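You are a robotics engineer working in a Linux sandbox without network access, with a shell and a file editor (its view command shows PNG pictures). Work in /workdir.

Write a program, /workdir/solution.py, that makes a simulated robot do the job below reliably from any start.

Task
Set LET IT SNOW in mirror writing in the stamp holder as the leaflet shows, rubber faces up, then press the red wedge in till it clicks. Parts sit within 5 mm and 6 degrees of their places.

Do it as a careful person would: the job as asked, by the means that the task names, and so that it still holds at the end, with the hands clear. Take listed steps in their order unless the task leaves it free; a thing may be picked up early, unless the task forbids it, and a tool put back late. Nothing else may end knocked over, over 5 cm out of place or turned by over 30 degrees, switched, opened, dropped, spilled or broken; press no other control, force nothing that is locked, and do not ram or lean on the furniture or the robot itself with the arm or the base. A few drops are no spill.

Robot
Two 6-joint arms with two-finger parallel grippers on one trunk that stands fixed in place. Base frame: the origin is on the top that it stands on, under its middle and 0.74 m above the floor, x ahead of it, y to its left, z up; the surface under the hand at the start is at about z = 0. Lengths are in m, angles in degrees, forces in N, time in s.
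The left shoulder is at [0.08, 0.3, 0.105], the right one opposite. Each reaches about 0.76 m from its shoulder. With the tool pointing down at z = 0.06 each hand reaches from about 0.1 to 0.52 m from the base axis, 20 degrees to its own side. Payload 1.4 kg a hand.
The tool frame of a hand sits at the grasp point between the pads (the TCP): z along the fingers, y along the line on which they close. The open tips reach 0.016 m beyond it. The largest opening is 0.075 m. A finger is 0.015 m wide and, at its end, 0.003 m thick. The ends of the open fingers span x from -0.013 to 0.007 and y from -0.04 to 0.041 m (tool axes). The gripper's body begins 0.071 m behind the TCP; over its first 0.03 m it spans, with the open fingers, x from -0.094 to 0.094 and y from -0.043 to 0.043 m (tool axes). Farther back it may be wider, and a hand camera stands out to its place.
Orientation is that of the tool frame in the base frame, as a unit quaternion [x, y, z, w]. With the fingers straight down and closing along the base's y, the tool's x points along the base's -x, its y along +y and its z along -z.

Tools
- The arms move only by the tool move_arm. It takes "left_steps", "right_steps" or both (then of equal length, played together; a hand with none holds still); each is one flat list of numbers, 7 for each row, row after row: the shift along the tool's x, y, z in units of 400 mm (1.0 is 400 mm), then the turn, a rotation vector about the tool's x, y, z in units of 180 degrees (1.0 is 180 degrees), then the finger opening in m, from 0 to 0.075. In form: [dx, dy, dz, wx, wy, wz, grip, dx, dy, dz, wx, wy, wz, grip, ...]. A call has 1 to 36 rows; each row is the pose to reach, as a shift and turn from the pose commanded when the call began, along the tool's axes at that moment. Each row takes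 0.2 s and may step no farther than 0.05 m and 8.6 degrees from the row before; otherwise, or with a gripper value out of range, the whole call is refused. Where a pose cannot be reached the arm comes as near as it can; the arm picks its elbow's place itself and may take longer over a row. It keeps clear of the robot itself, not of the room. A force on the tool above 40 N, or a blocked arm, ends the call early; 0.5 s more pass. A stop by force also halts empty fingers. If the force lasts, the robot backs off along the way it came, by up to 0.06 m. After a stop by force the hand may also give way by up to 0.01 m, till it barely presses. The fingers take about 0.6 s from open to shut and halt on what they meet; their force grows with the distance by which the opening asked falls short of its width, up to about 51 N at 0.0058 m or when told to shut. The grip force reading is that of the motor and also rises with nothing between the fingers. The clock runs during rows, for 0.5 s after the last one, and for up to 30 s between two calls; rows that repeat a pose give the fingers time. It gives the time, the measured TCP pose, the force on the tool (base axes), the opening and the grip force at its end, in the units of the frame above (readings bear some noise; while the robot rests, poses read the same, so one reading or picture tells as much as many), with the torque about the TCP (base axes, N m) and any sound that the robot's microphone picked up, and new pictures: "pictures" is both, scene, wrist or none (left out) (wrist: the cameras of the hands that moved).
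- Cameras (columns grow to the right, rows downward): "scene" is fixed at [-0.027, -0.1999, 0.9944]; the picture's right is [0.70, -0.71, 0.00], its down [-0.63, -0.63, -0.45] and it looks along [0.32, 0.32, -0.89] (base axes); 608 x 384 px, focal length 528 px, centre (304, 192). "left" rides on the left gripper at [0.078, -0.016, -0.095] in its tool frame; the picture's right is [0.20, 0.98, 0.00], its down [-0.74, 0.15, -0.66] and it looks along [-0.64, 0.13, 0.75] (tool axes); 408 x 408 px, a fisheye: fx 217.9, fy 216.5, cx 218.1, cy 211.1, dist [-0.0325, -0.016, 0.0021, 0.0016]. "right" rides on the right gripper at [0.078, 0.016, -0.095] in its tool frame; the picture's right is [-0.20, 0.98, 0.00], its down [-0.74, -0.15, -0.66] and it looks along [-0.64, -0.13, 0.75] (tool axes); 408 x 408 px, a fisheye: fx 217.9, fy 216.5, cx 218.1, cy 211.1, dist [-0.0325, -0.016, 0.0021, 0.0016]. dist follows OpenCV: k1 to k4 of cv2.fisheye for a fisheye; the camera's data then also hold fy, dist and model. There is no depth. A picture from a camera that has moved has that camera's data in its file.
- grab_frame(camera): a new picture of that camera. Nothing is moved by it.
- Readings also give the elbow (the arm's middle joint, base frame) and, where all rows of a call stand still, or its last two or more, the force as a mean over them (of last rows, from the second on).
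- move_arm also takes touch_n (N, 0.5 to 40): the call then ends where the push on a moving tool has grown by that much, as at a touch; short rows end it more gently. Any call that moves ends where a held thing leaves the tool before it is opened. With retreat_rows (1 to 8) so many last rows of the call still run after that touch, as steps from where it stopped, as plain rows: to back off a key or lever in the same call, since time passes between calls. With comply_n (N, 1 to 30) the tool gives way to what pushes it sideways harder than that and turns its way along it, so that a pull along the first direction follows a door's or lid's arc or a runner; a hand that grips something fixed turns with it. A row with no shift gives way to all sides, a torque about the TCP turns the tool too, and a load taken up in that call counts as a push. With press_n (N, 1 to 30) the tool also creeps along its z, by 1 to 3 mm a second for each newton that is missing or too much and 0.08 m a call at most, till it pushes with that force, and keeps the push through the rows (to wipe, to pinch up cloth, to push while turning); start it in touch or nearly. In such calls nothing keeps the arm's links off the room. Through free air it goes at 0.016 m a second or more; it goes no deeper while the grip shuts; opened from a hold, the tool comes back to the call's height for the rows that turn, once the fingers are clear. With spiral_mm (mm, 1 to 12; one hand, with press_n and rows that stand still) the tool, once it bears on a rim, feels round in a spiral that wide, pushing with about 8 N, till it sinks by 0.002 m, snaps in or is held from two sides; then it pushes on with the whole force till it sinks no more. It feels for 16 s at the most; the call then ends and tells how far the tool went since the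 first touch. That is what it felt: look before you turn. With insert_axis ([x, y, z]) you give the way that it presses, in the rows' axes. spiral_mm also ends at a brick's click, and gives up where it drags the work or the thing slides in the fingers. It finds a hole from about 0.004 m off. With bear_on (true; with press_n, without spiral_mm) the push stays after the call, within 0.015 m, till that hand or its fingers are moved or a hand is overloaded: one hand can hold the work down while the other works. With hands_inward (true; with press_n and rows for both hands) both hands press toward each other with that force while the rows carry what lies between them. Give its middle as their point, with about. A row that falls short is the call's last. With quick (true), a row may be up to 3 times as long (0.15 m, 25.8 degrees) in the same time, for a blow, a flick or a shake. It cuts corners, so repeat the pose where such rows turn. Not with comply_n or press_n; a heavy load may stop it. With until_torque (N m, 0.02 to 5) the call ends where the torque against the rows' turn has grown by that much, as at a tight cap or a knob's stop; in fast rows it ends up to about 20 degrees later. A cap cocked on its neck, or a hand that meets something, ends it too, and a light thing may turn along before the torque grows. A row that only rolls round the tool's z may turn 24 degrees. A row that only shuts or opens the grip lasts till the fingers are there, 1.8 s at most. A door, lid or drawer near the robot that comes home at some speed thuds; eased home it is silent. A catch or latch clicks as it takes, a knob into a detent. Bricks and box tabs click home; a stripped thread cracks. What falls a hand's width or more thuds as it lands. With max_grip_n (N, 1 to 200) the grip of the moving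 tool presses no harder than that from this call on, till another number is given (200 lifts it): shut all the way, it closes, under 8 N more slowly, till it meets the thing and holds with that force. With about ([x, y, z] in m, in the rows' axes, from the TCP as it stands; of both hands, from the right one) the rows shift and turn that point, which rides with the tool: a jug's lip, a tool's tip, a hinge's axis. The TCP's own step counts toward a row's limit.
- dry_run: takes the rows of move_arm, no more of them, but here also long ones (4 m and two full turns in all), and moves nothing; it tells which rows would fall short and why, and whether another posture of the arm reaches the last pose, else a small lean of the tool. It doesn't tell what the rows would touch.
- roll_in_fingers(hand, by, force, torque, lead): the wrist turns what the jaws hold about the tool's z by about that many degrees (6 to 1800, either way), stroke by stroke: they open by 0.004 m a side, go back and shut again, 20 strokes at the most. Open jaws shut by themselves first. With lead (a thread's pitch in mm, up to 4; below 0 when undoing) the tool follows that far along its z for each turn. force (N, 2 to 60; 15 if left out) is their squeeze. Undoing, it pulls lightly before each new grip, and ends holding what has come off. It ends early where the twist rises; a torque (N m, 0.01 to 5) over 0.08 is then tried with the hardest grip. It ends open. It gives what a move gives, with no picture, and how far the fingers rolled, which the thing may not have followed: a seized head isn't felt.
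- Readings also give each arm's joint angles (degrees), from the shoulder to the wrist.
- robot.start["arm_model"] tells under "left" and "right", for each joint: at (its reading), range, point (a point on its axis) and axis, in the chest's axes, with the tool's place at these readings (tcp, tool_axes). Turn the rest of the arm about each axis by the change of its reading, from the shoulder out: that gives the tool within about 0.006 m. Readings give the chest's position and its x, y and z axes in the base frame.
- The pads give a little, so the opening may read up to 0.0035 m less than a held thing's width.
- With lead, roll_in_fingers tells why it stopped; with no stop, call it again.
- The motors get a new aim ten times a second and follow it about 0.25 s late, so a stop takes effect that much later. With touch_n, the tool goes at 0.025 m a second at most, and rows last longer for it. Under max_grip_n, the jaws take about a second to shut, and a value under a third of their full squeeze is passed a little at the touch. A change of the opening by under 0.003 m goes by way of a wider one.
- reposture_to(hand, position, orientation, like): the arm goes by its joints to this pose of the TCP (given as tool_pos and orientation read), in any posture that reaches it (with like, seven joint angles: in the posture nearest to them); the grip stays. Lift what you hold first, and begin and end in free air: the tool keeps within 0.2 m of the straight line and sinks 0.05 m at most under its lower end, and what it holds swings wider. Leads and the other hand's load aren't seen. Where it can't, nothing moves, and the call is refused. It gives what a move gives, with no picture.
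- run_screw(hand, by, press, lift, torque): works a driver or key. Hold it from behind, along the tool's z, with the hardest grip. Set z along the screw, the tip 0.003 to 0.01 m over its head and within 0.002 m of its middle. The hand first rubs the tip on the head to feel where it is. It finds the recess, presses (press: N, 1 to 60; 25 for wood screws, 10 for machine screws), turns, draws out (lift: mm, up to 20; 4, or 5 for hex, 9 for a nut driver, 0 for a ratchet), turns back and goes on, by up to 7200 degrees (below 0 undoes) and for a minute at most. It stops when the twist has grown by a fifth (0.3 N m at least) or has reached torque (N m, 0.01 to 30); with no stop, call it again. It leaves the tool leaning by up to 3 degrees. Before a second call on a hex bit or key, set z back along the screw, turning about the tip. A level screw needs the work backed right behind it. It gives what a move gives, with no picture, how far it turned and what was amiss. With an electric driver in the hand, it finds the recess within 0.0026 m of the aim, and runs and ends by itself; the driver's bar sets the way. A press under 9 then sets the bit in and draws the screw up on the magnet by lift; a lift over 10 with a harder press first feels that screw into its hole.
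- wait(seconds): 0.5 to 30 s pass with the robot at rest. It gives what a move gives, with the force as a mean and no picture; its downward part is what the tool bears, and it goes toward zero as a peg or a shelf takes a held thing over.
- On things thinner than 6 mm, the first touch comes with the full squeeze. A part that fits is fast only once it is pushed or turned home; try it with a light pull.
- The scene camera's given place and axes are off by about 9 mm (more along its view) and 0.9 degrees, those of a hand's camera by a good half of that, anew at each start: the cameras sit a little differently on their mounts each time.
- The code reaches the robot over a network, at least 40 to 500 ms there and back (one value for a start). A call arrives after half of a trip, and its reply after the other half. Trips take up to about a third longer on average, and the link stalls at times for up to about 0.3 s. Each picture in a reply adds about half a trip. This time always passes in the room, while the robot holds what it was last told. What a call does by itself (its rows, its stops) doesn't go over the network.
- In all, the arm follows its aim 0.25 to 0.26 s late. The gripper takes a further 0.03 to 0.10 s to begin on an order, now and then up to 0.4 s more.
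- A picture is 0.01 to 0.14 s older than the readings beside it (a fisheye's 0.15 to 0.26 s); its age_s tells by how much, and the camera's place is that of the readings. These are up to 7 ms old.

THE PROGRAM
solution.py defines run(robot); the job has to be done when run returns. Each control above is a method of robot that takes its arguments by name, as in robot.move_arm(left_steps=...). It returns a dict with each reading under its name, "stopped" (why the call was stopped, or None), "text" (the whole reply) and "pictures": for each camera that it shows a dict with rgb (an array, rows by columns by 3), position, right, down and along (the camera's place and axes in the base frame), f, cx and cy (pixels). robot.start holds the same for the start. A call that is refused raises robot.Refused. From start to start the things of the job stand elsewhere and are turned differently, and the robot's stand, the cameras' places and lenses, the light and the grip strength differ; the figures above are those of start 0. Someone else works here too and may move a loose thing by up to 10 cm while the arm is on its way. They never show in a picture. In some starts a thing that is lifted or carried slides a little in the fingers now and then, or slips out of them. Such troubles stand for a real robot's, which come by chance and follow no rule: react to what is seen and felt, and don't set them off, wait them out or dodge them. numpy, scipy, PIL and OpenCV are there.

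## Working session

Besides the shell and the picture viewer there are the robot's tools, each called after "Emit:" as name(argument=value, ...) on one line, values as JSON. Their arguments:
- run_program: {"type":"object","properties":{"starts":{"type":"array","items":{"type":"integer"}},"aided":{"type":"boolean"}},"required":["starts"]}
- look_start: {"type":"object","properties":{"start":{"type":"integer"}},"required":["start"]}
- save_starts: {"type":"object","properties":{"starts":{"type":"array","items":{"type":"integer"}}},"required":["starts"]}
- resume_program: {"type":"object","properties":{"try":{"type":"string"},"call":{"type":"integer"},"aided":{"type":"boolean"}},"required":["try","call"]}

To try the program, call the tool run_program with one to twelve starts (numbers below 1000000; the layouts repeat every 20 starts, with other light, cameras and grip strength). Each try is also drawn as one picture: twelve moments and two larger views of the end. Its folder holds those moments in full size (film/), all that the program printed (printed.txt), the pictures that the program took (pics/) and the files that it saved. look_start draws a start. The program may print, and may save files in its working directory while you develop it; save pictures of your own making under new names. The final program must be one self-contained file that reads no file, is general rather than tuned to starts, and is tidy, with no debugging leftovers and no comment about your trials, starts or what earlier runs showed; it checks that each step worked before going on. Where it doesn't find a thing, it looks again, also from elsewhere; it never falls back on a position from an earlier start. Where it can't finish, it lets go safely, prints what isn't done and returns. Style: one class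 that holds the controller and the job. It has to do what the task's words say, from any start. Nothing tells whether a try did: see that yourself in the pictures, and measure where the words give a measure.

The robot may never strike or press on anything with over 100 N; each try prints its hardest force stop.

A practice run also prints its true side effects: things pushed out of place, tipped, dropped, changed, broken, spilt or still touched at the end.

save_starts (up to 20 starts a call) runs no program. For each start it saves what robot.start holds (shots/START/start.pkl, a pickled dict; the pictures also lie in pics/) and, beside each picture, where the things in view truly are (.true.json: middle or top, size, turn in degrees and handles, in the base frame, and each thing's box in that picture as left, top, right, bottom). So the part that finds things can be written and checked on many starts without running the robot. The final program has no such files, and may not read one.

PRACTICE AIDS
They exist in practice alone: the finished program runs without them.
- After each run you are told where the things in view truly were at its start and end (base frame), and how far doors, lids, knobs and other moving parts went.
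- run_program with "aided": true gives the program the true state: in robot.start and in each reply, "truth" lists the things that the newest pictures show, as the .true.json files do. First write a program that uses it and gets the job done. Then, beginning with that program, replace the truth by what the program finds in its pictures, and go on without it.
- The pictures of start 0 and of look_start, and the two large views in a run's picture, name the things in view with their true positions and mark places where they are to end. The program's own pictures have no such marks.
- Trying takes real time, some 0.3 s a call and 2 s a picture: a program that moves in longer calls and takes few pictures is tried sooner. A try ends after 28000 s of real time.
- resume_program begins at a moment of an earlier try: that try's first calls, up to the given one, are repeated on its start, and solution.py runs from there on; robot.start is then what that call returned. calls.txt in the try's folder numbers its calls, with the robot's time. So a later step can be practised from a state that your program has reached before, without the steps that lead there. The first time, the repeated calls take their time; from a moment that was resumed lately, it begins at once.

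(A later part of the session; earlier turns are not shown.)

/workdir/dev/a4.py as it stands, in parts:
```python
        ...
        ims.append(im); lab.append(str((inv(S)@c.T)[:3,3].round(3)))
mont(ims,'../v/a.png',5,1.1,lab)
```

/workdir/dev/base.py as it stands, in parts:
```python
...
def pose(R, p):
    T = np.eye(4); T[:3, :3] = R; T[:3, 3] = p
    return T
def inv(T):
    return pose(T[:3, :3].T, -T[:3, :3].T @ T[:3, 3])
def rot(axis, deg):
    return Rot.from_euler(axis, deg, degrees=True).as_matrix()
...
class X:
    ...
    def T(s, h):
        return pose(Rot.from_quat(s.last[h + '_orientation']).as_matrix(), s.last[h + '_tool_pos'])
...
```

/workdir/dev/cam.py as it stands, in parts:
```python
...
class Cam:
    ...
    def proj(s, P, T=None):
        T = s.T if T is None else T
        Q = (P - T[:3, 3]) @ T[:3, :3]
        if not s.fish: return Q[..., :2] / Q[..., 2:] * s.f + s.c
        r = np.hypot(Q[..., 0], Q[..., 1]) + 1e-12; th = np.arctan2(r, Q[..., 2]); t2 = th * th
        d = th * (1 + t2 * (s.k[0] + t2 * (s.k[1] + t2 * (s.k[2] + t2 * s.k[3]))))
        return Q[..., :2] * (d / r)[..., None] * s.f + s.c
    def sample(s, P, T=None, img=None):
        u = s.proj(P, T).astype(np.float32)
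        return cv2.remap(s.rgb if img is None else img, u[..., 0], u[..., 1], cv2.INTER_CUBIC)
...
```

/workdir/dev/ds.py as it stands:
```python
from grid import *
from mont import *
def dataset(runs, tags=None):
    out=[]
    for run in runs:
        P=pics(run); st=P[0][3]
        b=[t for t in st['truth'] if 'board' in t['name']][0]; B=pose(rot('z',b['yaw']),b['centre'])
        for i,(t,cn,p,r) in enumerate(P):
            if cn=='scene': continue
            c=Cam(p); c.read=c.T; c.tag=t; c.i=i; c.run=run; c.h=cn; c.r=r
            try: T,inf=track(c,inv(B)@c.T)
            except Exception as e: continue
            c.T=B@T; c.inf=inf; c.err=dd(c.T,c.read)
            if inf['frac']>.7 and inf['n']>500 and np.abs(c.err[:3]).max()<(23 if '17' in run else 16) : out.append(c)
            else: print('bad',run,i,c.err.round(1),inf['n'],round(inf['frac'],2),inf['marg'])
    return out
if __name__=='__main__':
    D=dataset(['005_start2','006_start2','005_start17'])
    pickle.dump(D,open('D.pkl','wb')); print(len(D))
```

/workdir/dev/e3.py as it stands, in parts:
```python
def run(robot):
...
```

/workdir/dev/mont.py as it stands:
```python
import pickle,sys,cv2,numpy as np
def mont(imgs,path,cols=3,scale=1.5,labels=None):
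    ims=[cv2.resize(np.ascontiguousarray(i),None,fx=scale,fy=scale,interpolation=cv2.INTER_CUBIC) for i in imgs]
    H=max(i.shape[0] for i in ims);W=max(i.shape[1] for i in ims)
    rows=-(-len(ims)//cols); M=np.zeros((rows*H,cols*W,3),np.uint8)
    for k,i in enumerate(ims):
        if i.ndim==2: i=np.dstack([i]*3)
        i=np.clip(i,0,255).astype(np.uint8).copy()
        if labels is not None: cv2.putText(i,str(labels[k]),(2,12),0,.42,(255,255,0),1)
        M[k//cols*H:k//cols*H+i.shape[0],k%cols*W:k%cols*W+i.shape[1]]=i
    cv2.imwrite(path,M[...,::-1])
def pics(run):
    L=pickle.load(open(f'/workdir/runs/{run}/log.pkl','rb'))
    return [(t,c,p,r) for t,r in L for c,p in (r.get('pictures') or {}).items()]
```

View /workdir/v/a.png

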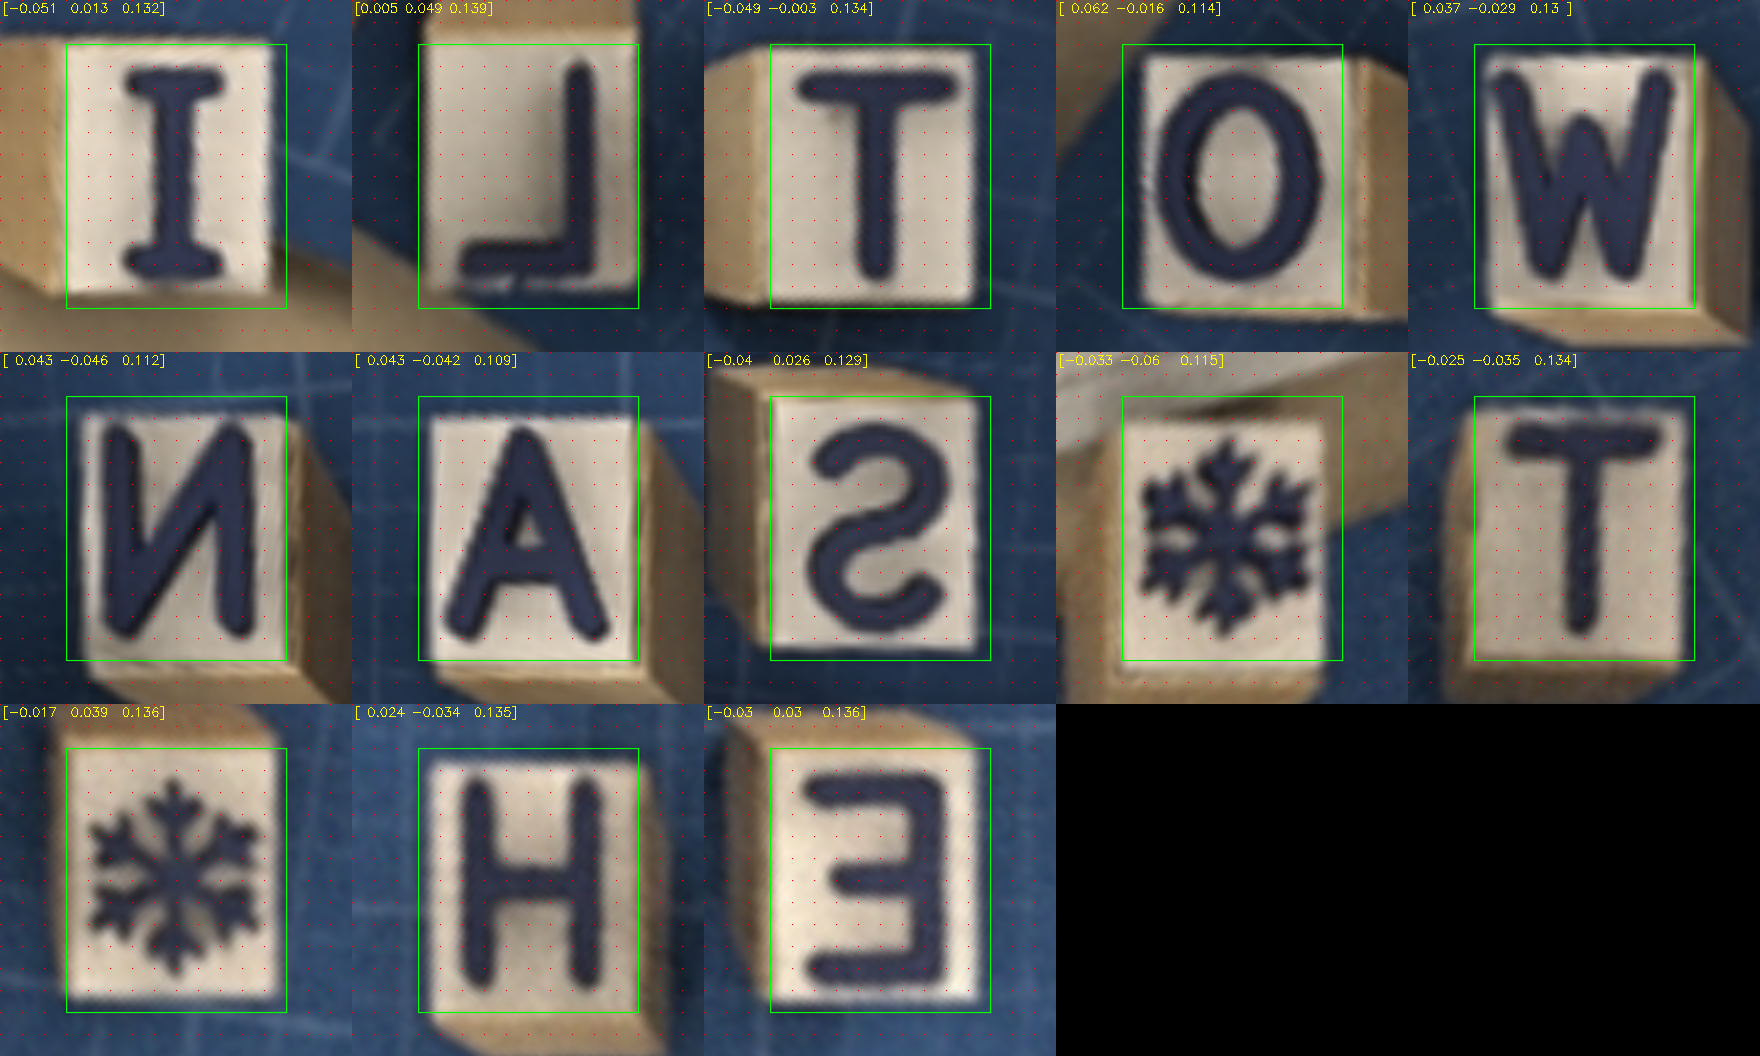

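```bash
cd /workdir/dev; cat > a5.py <<'E'
from ds import *
D=[c for c in pickle.load(open('D.pkl','rb')) if c.run.endswith('start2')]
tr={}
for c in D:
    for t in c.r['truth']: tr.setdefault(t['name'],t)
for c in D:
    g=cv2.GaussianBlur(np.sqrt(c.rgb.astype(np.float32)),(0,0),.6)
    gx=cv2.Sobel(g,-1,1,0)/8; gy=cv2.Sobel(g,-1,0,1)/8
    c.G=np.dstack([(gx*gx).sum(2),(gx*gy).sum(2),(gy*gy).sum(2)])
def section(names,ax,ts,ua,ur,va,vr,res,maxd=.16):
    U,V=np.meshgrid(np.arange(*ur,res),np.arange(vr[1],vr[0],-res)); acc=np.zeros(U.shape); n=0
    for name in names:
      t=tr[name]; S=pose(rot('z',t['yaw']),t['centre']); S[2,3]=.009
      for c in D:
        for s in ts:
            P=np.zeros(U.shape+(3,)); P[...,ax]=s; P[...,ua]=U; P[...,va]=V
            W=P@S[:3,:3].T+S[:3,3]; m=W.mean((0,1)); u0=c.proj(m)
            if np.linalg.norm(m-c.T[:3,3])>maxd or u0[1]>215 or np.hypot(*(u0-[213,205]))>195: continue
            u=c.proj(W); d=c.proj(W+S[:3,ax]*1e-4)-u; d/=np.linalg.norm(d,axis=2,keepdims=True)
            u=u.astype(np.float32); G=cv2.remap(c.G,u[...,0],u[...,1],cv2.INTER_CUBIC)
            r=np.sqrt(np.maximum(G[...,0]*d[...,1]**2-2*G[...,1]*d[...,0]*d[...,1]+G[...,2]*d[...,0]**2,0))
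            acc+=r/(r.mean()+.02); n+=1
    acc=np.maximum(cv2.GaussianBlur(acc,(0,0),.0003/res)-cv2.GaussianBlur(acc,(0,0),.002/res),0)
    pk=(acc==cv2.dilate(acc,np.ones((9,9))))&(acc>.25*acc.max())
    print(names[0],ax,n,[(round(U[i,j]*1e3,1),round(V[i,j]*1e3,1),round(acc[i,j]/acc.max(),1)) for i,j in zip(*np.nonzero(pk))].__repr__().replace('np.float64',''))
    return acc/acc.max()*255
H=['stamp holder'];St=[k for k in tr if 'letter' in k and 't stamp' not in k and ' a ' not in k]
ims=[section(H,0,np.arange(-.11,.11,.02),1,(-.035,.035),2,(-.005,.032),.0002),
section(H,1,[-.008,0,.008],0,(.095,.145),2,(-.005,.032),.0002),
section(H,1,[-.008,0,.008],0,(-.145,-.095),2,(-.005,.032),.0002),
section(['locking wedge'],1,[-.007,0,.007],0,(-.02,.02),2,(-.005,.037),.0002,.2),
section(['locking wedge'],0,[-.003,0,.003],1,(-.02,.02),2,(-.005,.037),.0002,.2),
section(St,1,[-.007,0,.007],0,(-.02,.02),2,(-.005,.037),.0002),
section(St,0,[-.005,0,.005],1,(-.02,.02),2,(-.005,.037),.0002),
section(H,0,[.127,.13],1,(-.035,.035),2,(-.005,.032),.0002),]
mont(ims,'../v/a.png',4,1.2)
E
python3 a5.py
```

```text
stamp holder 0 64 [((12.2), (29.6), (0.3)), ((-14.0), (29.2), (0.3)), ((-27.8), (28.8), (0.4)), ((-28.0), (26.4), (0.3)), ((13.8), (24.4), (0.4)), ((-22.0), (24.2), (0.3)), ((22.4), (24.2), (0.5)), ((-13.8), (24.0), (0.7)), ((15.0), (20.2), (0.3)), ((27.2), (16.0), (0.5)), ((12.6), (11.8), (0.3)), ((-28.8), (11.4), (1.0)), ((-12.8), (11.0), (0.3)), ((29.0), (10.8), (0.5)), ((-29.2), (4.0), (0.4)), ((-12.2), (2.8), (0.3)), ((-29.4), (0.8), (0.4)), ((-29.8), (-4.8), (0.4)), ((-12.0), (-4.8), (0.3))]
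stamp holder 1 18 [((121.2), (24.0), (0.3)), ((135.0), (24.0), (1.0)), ((119.2), (21.8), (0.4)), ((138.8), (16.0), (0.3)), ((119.8), (12.2), (0.4)), ((134.8), (12.2), (0.3)), ((139.4), (7.0), (0.3)), ((124.4), (3.4), (0.3)), ((134.6), (2.2), (0.5)), ((134.8), (-3.6), (0.3))]
stamp holder 1 15 [((-120.6), (28.2), (0.4)), ((-135.4), (24.0), (1.0)), ((-121.4), (24.0), (0.8)), ((-123.0), (15.8), (0.4)), ((-120.0), (13.6), (0.3)), ((-135.0), (11.0), (0.3)), ((-142.0), (8.8), (0.3)), ((-139.4), (6.4), (0.3)), ((-124.2), (2.4), (0.4)), ((-134.8), (2.2), (0.4)), ((-121.8), (-0.8), (0.3)), ((-134.6), (-3.4), (0.3))]
locking wedge 1 45 [((4.4), (37.0), (0.3)), ((7.0), (32.4), (1.0)), ((-16.6), (32.0), (0.3)), ((-7.2), (32.0), (0.5)), ((-8.4), (30.2), (0.5)), ((-14.4), (25.2), (0.3)), ((-13.0), (21.4), (0.3)), ((12.6), (21.2), (0.5)), ((14.8), (16.6), (0.4)), ((15.6), (15.2), (0.4)), ((-9.4), (11.6), (0.4)), ((19.8), (6.4), (0.4)), ((-6.2), (2.4), (0.4)), ((5.8), (1.8), (0.3))]
locking wedge 0 45 [((11.2), (32.2), (1.0)), ((-12.0), (30.4), (0.8)), ((-13.2), (27.0), (0.7)), ((-12.4), (2.8), (0.3)), ((12.2), (2.2), (0.3))]
letter w stamp 1 50 [((6.6), (34.2), (0.4)), ((-7.4), (33.6), (0.3)), ((-5.8), (31.8), (0.3)), ((7.8), (31.8), (0.4)), ((-9.4), (28.4), (1.0)), ((9.8), (27.8), (0.8)), ((6.0), (27.4), (0.5)), ((3.6), (24.0), (0.4)), ((12.0), (22.2), (0.3)), ((-11.6), (9.4), (0.3)), ((11.2), (7.4), (0.3)), ((10.2), (2.0), (0.5)), ((-12.8), (0.6), (0.3))]
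letter w stamp 0 52 [((-10.2), (33.8), (0.4)), ((12.0), (33.4), (0.3)), ((9.6), (33.2), (0.4)), ((-8.8), (31.0), (0.3)), ((-9.4), (28.6), (0.4)), ((-6.8), (28.4), (0.3)), ((12.0), (27.0), (1.0)), ((-12.2), (25.6), (0.6)), ((-14.4), (19.2), (0.4)), ((12.6), (18.6), (0.3)), ((12.8), (14.4), (0.4)), ((-14.0), (11.6), (0.3)), ((-13.0), (6.4), (0.4)), ((13.0), (6.0), (0.5)), ((12.0), (1.2), (0.4)), ((11.6), (-1.2), (0.4))]
stamp holder 0 12 [((-27.6), (28.8), (0.6)), ((-21.8), (27.4), (0.3)), ((22.2), (24.6), (0.4)), ((-21.8), (23.8), (0.5)), ((24.6), (22.8), (0.4)), ((-28.4), (18.8), (0.9)), ((-21.8), (15.4), (0.6)), ((-28.6), (13.4), (0.9)), ((28.4), (13.0), (0.5)), ((-21.6), (11.4), (0.7)), ((-28.8), (11.2), (1.0)), ((-21.6), (5.6), (0.5)), ((31.6), (4.4), (0.4)), ((-28.8), (3.0), (0.5)), ((-21.6), (2.8), (0.5)), ((-29.0), (0.4), (0.4)), ((-29.0), (-3.6), (0.3))]
```

View /workdir/v/a.png

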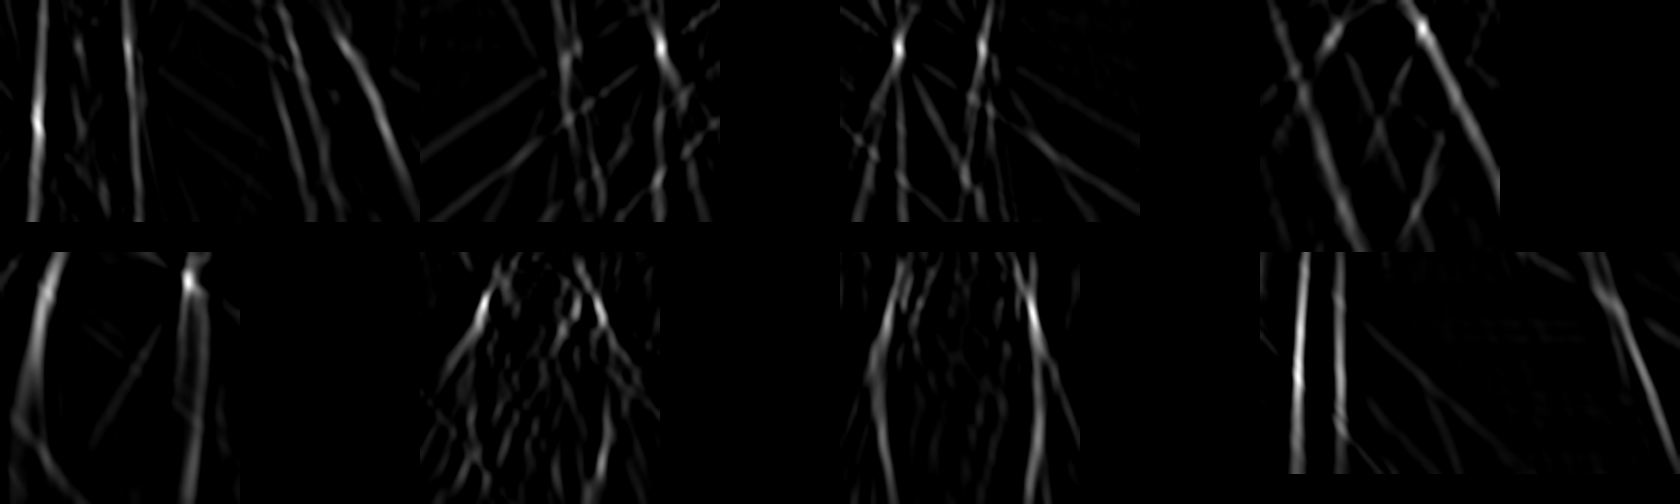

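```bash
cd /workdir/dev; cat > a6.py <<'E'
from ds import *
D={c.i:c for c in pickle.load(open('D.pkl','rb')) if c.run=='006_start2'}
def zoom(c,S,centre,half,pts,eye=None,size=440):
    # pinhole view aimed at centre with the object's z up
    m=S[:3,:3]@centre+S[:3,3]; z=m-c.T[:3,3]; d=np.linalg.norm(z); z/=d
    x=np.cross(z,[0,0,1]); x/=np.linalg.norm(x); y=np.cross(z,x)
    g=(np.arange(size)+.5)/size*2*half-half; U,V=np.meshgrid(g,g)
    im=c.sample(m+U[...,None]*x+V[...,None]*y).astype(np.float32)
    im=(im-np.percentile(im,1))/(np.percentile(im,99.5)-np.percentile(im,1)); im=(np.clip(im,0,1)**.8*255).astype(np.uint8)
    for p in pts:
        w=S[:3,:3]@p+S[:3,3]-c.T[:3,3]; w=w/(w@z)*d
        cv2.circle(im,(int((w@x+half)/2/half*size),int((w@y+half)/2/half*size)),2,(0,255,0),-1)
    return im
def T(c,name):
    t=[t for t in c.r['truth'] if t['name']==name][0]; S=pose(rot('z',t['yaw']),t['centre']); S[2,3]=.009; return S
def corners(*L): return [np.array([a*x,b*y,z])*1e-3 for x,y,z in L for a in(1,-1) for b in (1,-1)]
if __name__=='__main__':
    hp=corners((135,29,0),(135,29,12),(135,22,24),(121,22,24),(121,14,24),(119.5,12.6,12))
    ims=[zoom(D[i],T(D[i],'stamp holder'),np.array([x,0,.015]),.036,hp) for i,x in ((15,.115),(17,.115),(18,.115),(19,.115),(29,-.115),(30,-.115))]
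    wp=corners((6,12,0),(8,12,10),(8,12,32))
    ims+=[zoom(D[i],T(D[i],'locking wedge'),np.array([0,0,.016]),.024,wp) for i in (11,12,13,14)]
    sp=corners((10,12,0),(10,12,27))
    ims+=[zoom(D[12],T(D[12],'letter i stamp'),np.array([0,0,.016]),.024,sp),zoom(D[7],T(D[7],'letter n stamp'),np.array([0,0,.016]),.024,sp)]
    mont(ims,'../v/a.png',4,1)
E
python3 a6.py
```

```text
(no output)
```

View /workdir/v/a.png

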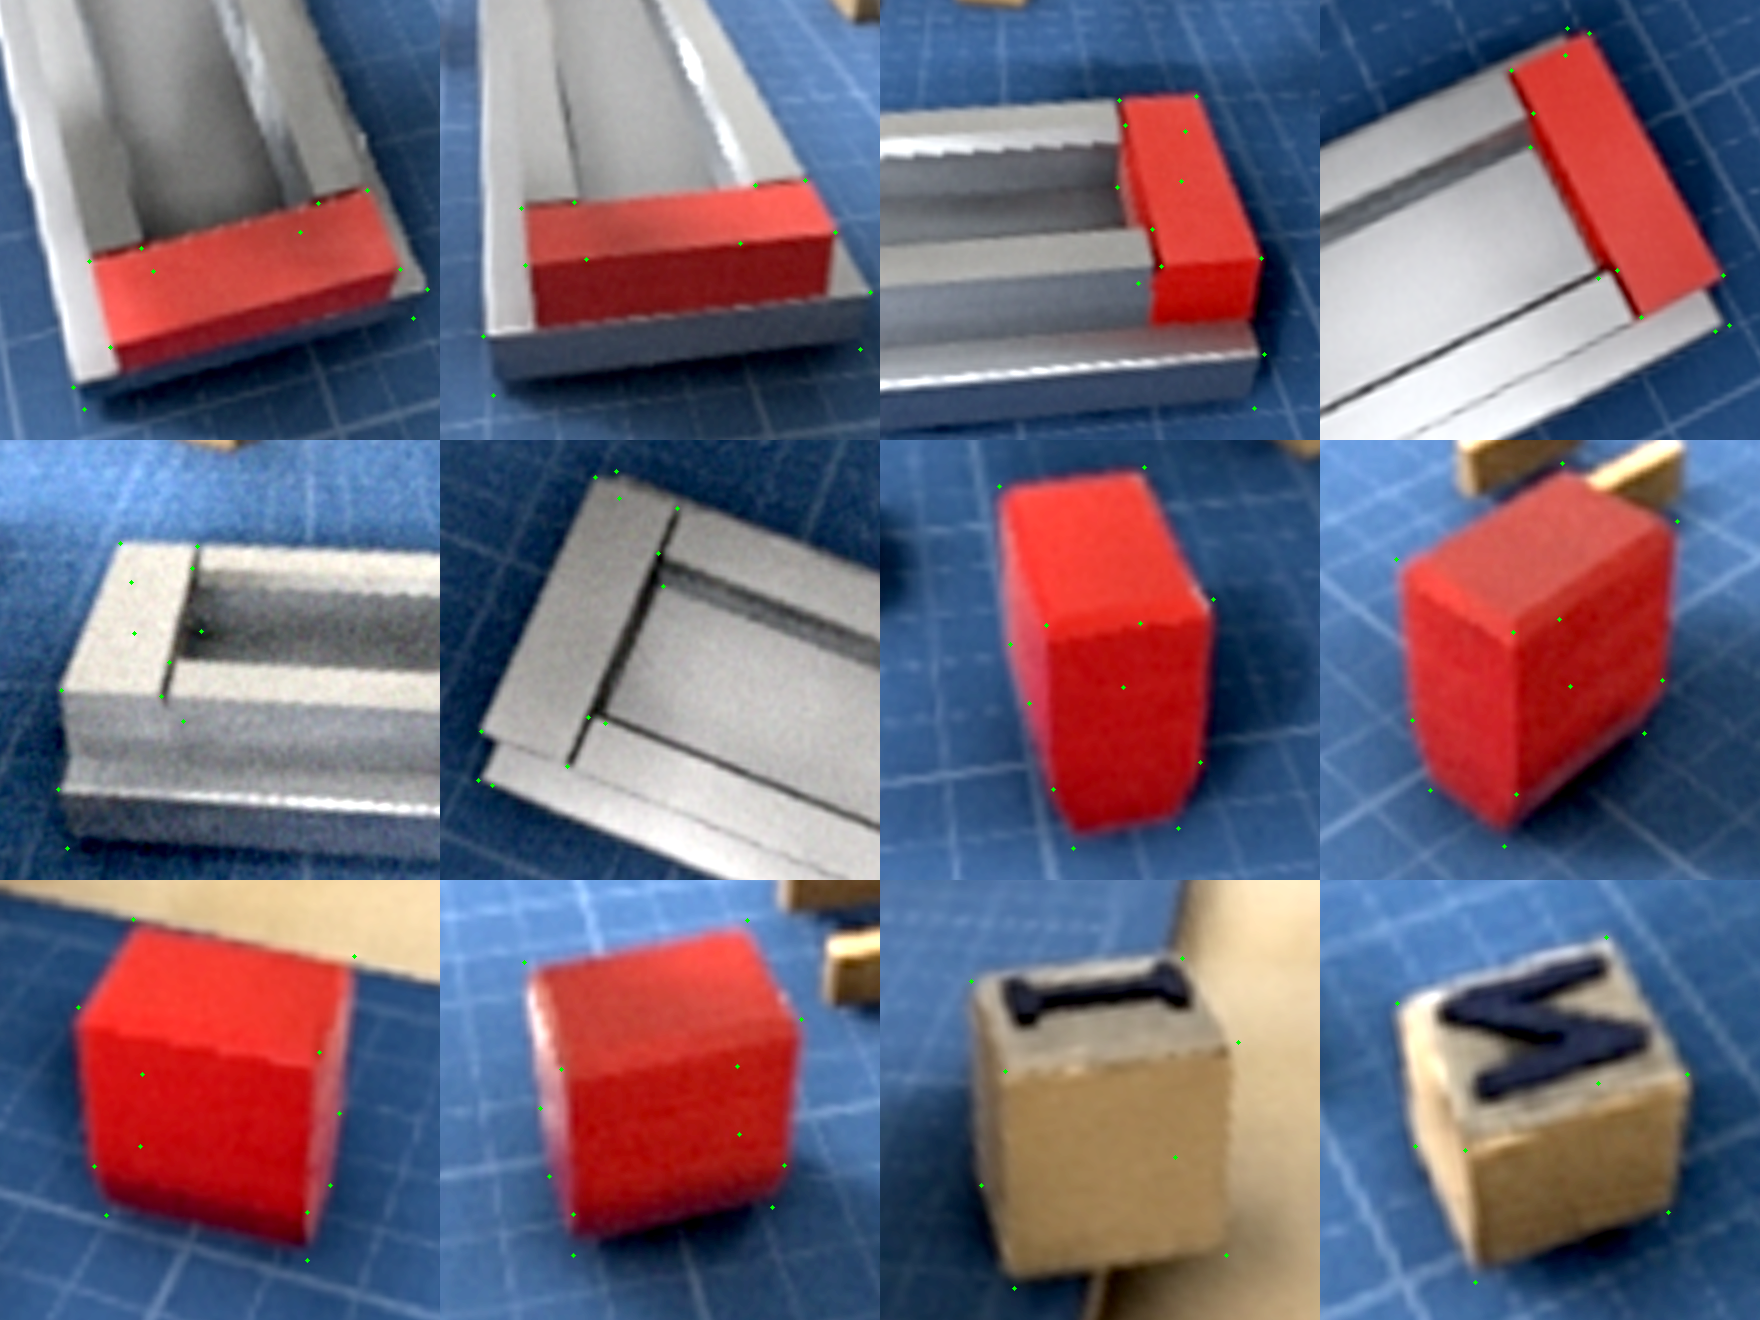

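```bash
cd /workdir/dev; cat > a7.py <<'E'
from ds import *
A=pickle.load(open('D.pkl','rb'))
def TT(r,h): return pose(Rot.from_quat(r[h+'_orientation']).as_matrix(), r[h+'_tool_pos'])
ims=[];lab=[]
# own camera, rectified on the plane x=+7mm of the nominal tool frame
for run in('005_start2','005_start17'):
  P=pics(run)
  for i,(t,h,p,r) in enumerate(P):
    if t!='finger' or abs(r[h+'_gripper_width']-.075)>.002 and r[h+'_gripper_width']>.002: continue
    c=Cam(p); M=inv(TT(r,h))@c.T
    if r[h+'_gripper_width']<.002: print(run,h,M[:3,3],Rot.from_matrix(M[:3,:3]).as_rotvec(degrees=True))
    Yy,Z=np.meshgrid(np.arange(-.07,.07,.0003),np.arange(-.06,.035,.0003))
    im=c.sample(np.dstack([np.full_like(Z,.007),Yy,Z]),M); im=np.clip((im/255.)**.6*300,0,255).astype(np.uint8)
    for y in(-.0375,0,.0375): cv2.circle(im,(int((y+.07)/.0003),int(.076/.0003)),2,(255,0,0),-1)
    ims.append(im);lab.append(run+h)
mont(ims,'../v/a.png',4,1,lab)
D={c.i:c for c in A if c.run=='006_start2'}
ims=[]
for own,side,w in((32,33,.0375),(32,34,.0375),(35,36,.012)):
    c=D[own]; T=c.T@inv(inv(TT(c.r,'left'))@c.read)
    Xx,Z=np.meshgrid(np.arange(-.11,.11,.0004),np.arange(-.15,.035,.0004))
    im=D[side].sample(np.dstack([Xx,np.full_like(Z,-w),Z])@T[:3,:3].T+T[:3,3]); im=np.clip((im/255.)**.6*300,0,255).astype(np.uint8)
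    im[(np.abs(Xx*100-np.round(Xx*100))<.021)&(np.abs(Z*100-np.round(Z*100))<.021)]=(255,0,0)
    cv2.circle(im,(275,375),3,(0,255,0),-1)
    ims.append(im)
mont(ims,'../v/b.png',3,1.1)
E
python3 a7.py
```

```text
005_start2 left [ 0.077  -0.0161 -0.0958] [-34.2177 -27.8884  74.7719]
005_start2 right [ 0.0782  0.0162 -0.0966] [-29.2945 -36.1582  96.8848]
005_start17 left [ 0.0778 -0.0152 -0.0957] [-34.2267 -27.9355  74.636 ]
005_start17 right [ 0.0787  0.0159 -0.0952] [-29.4323 -36.1926  96.7524]
```

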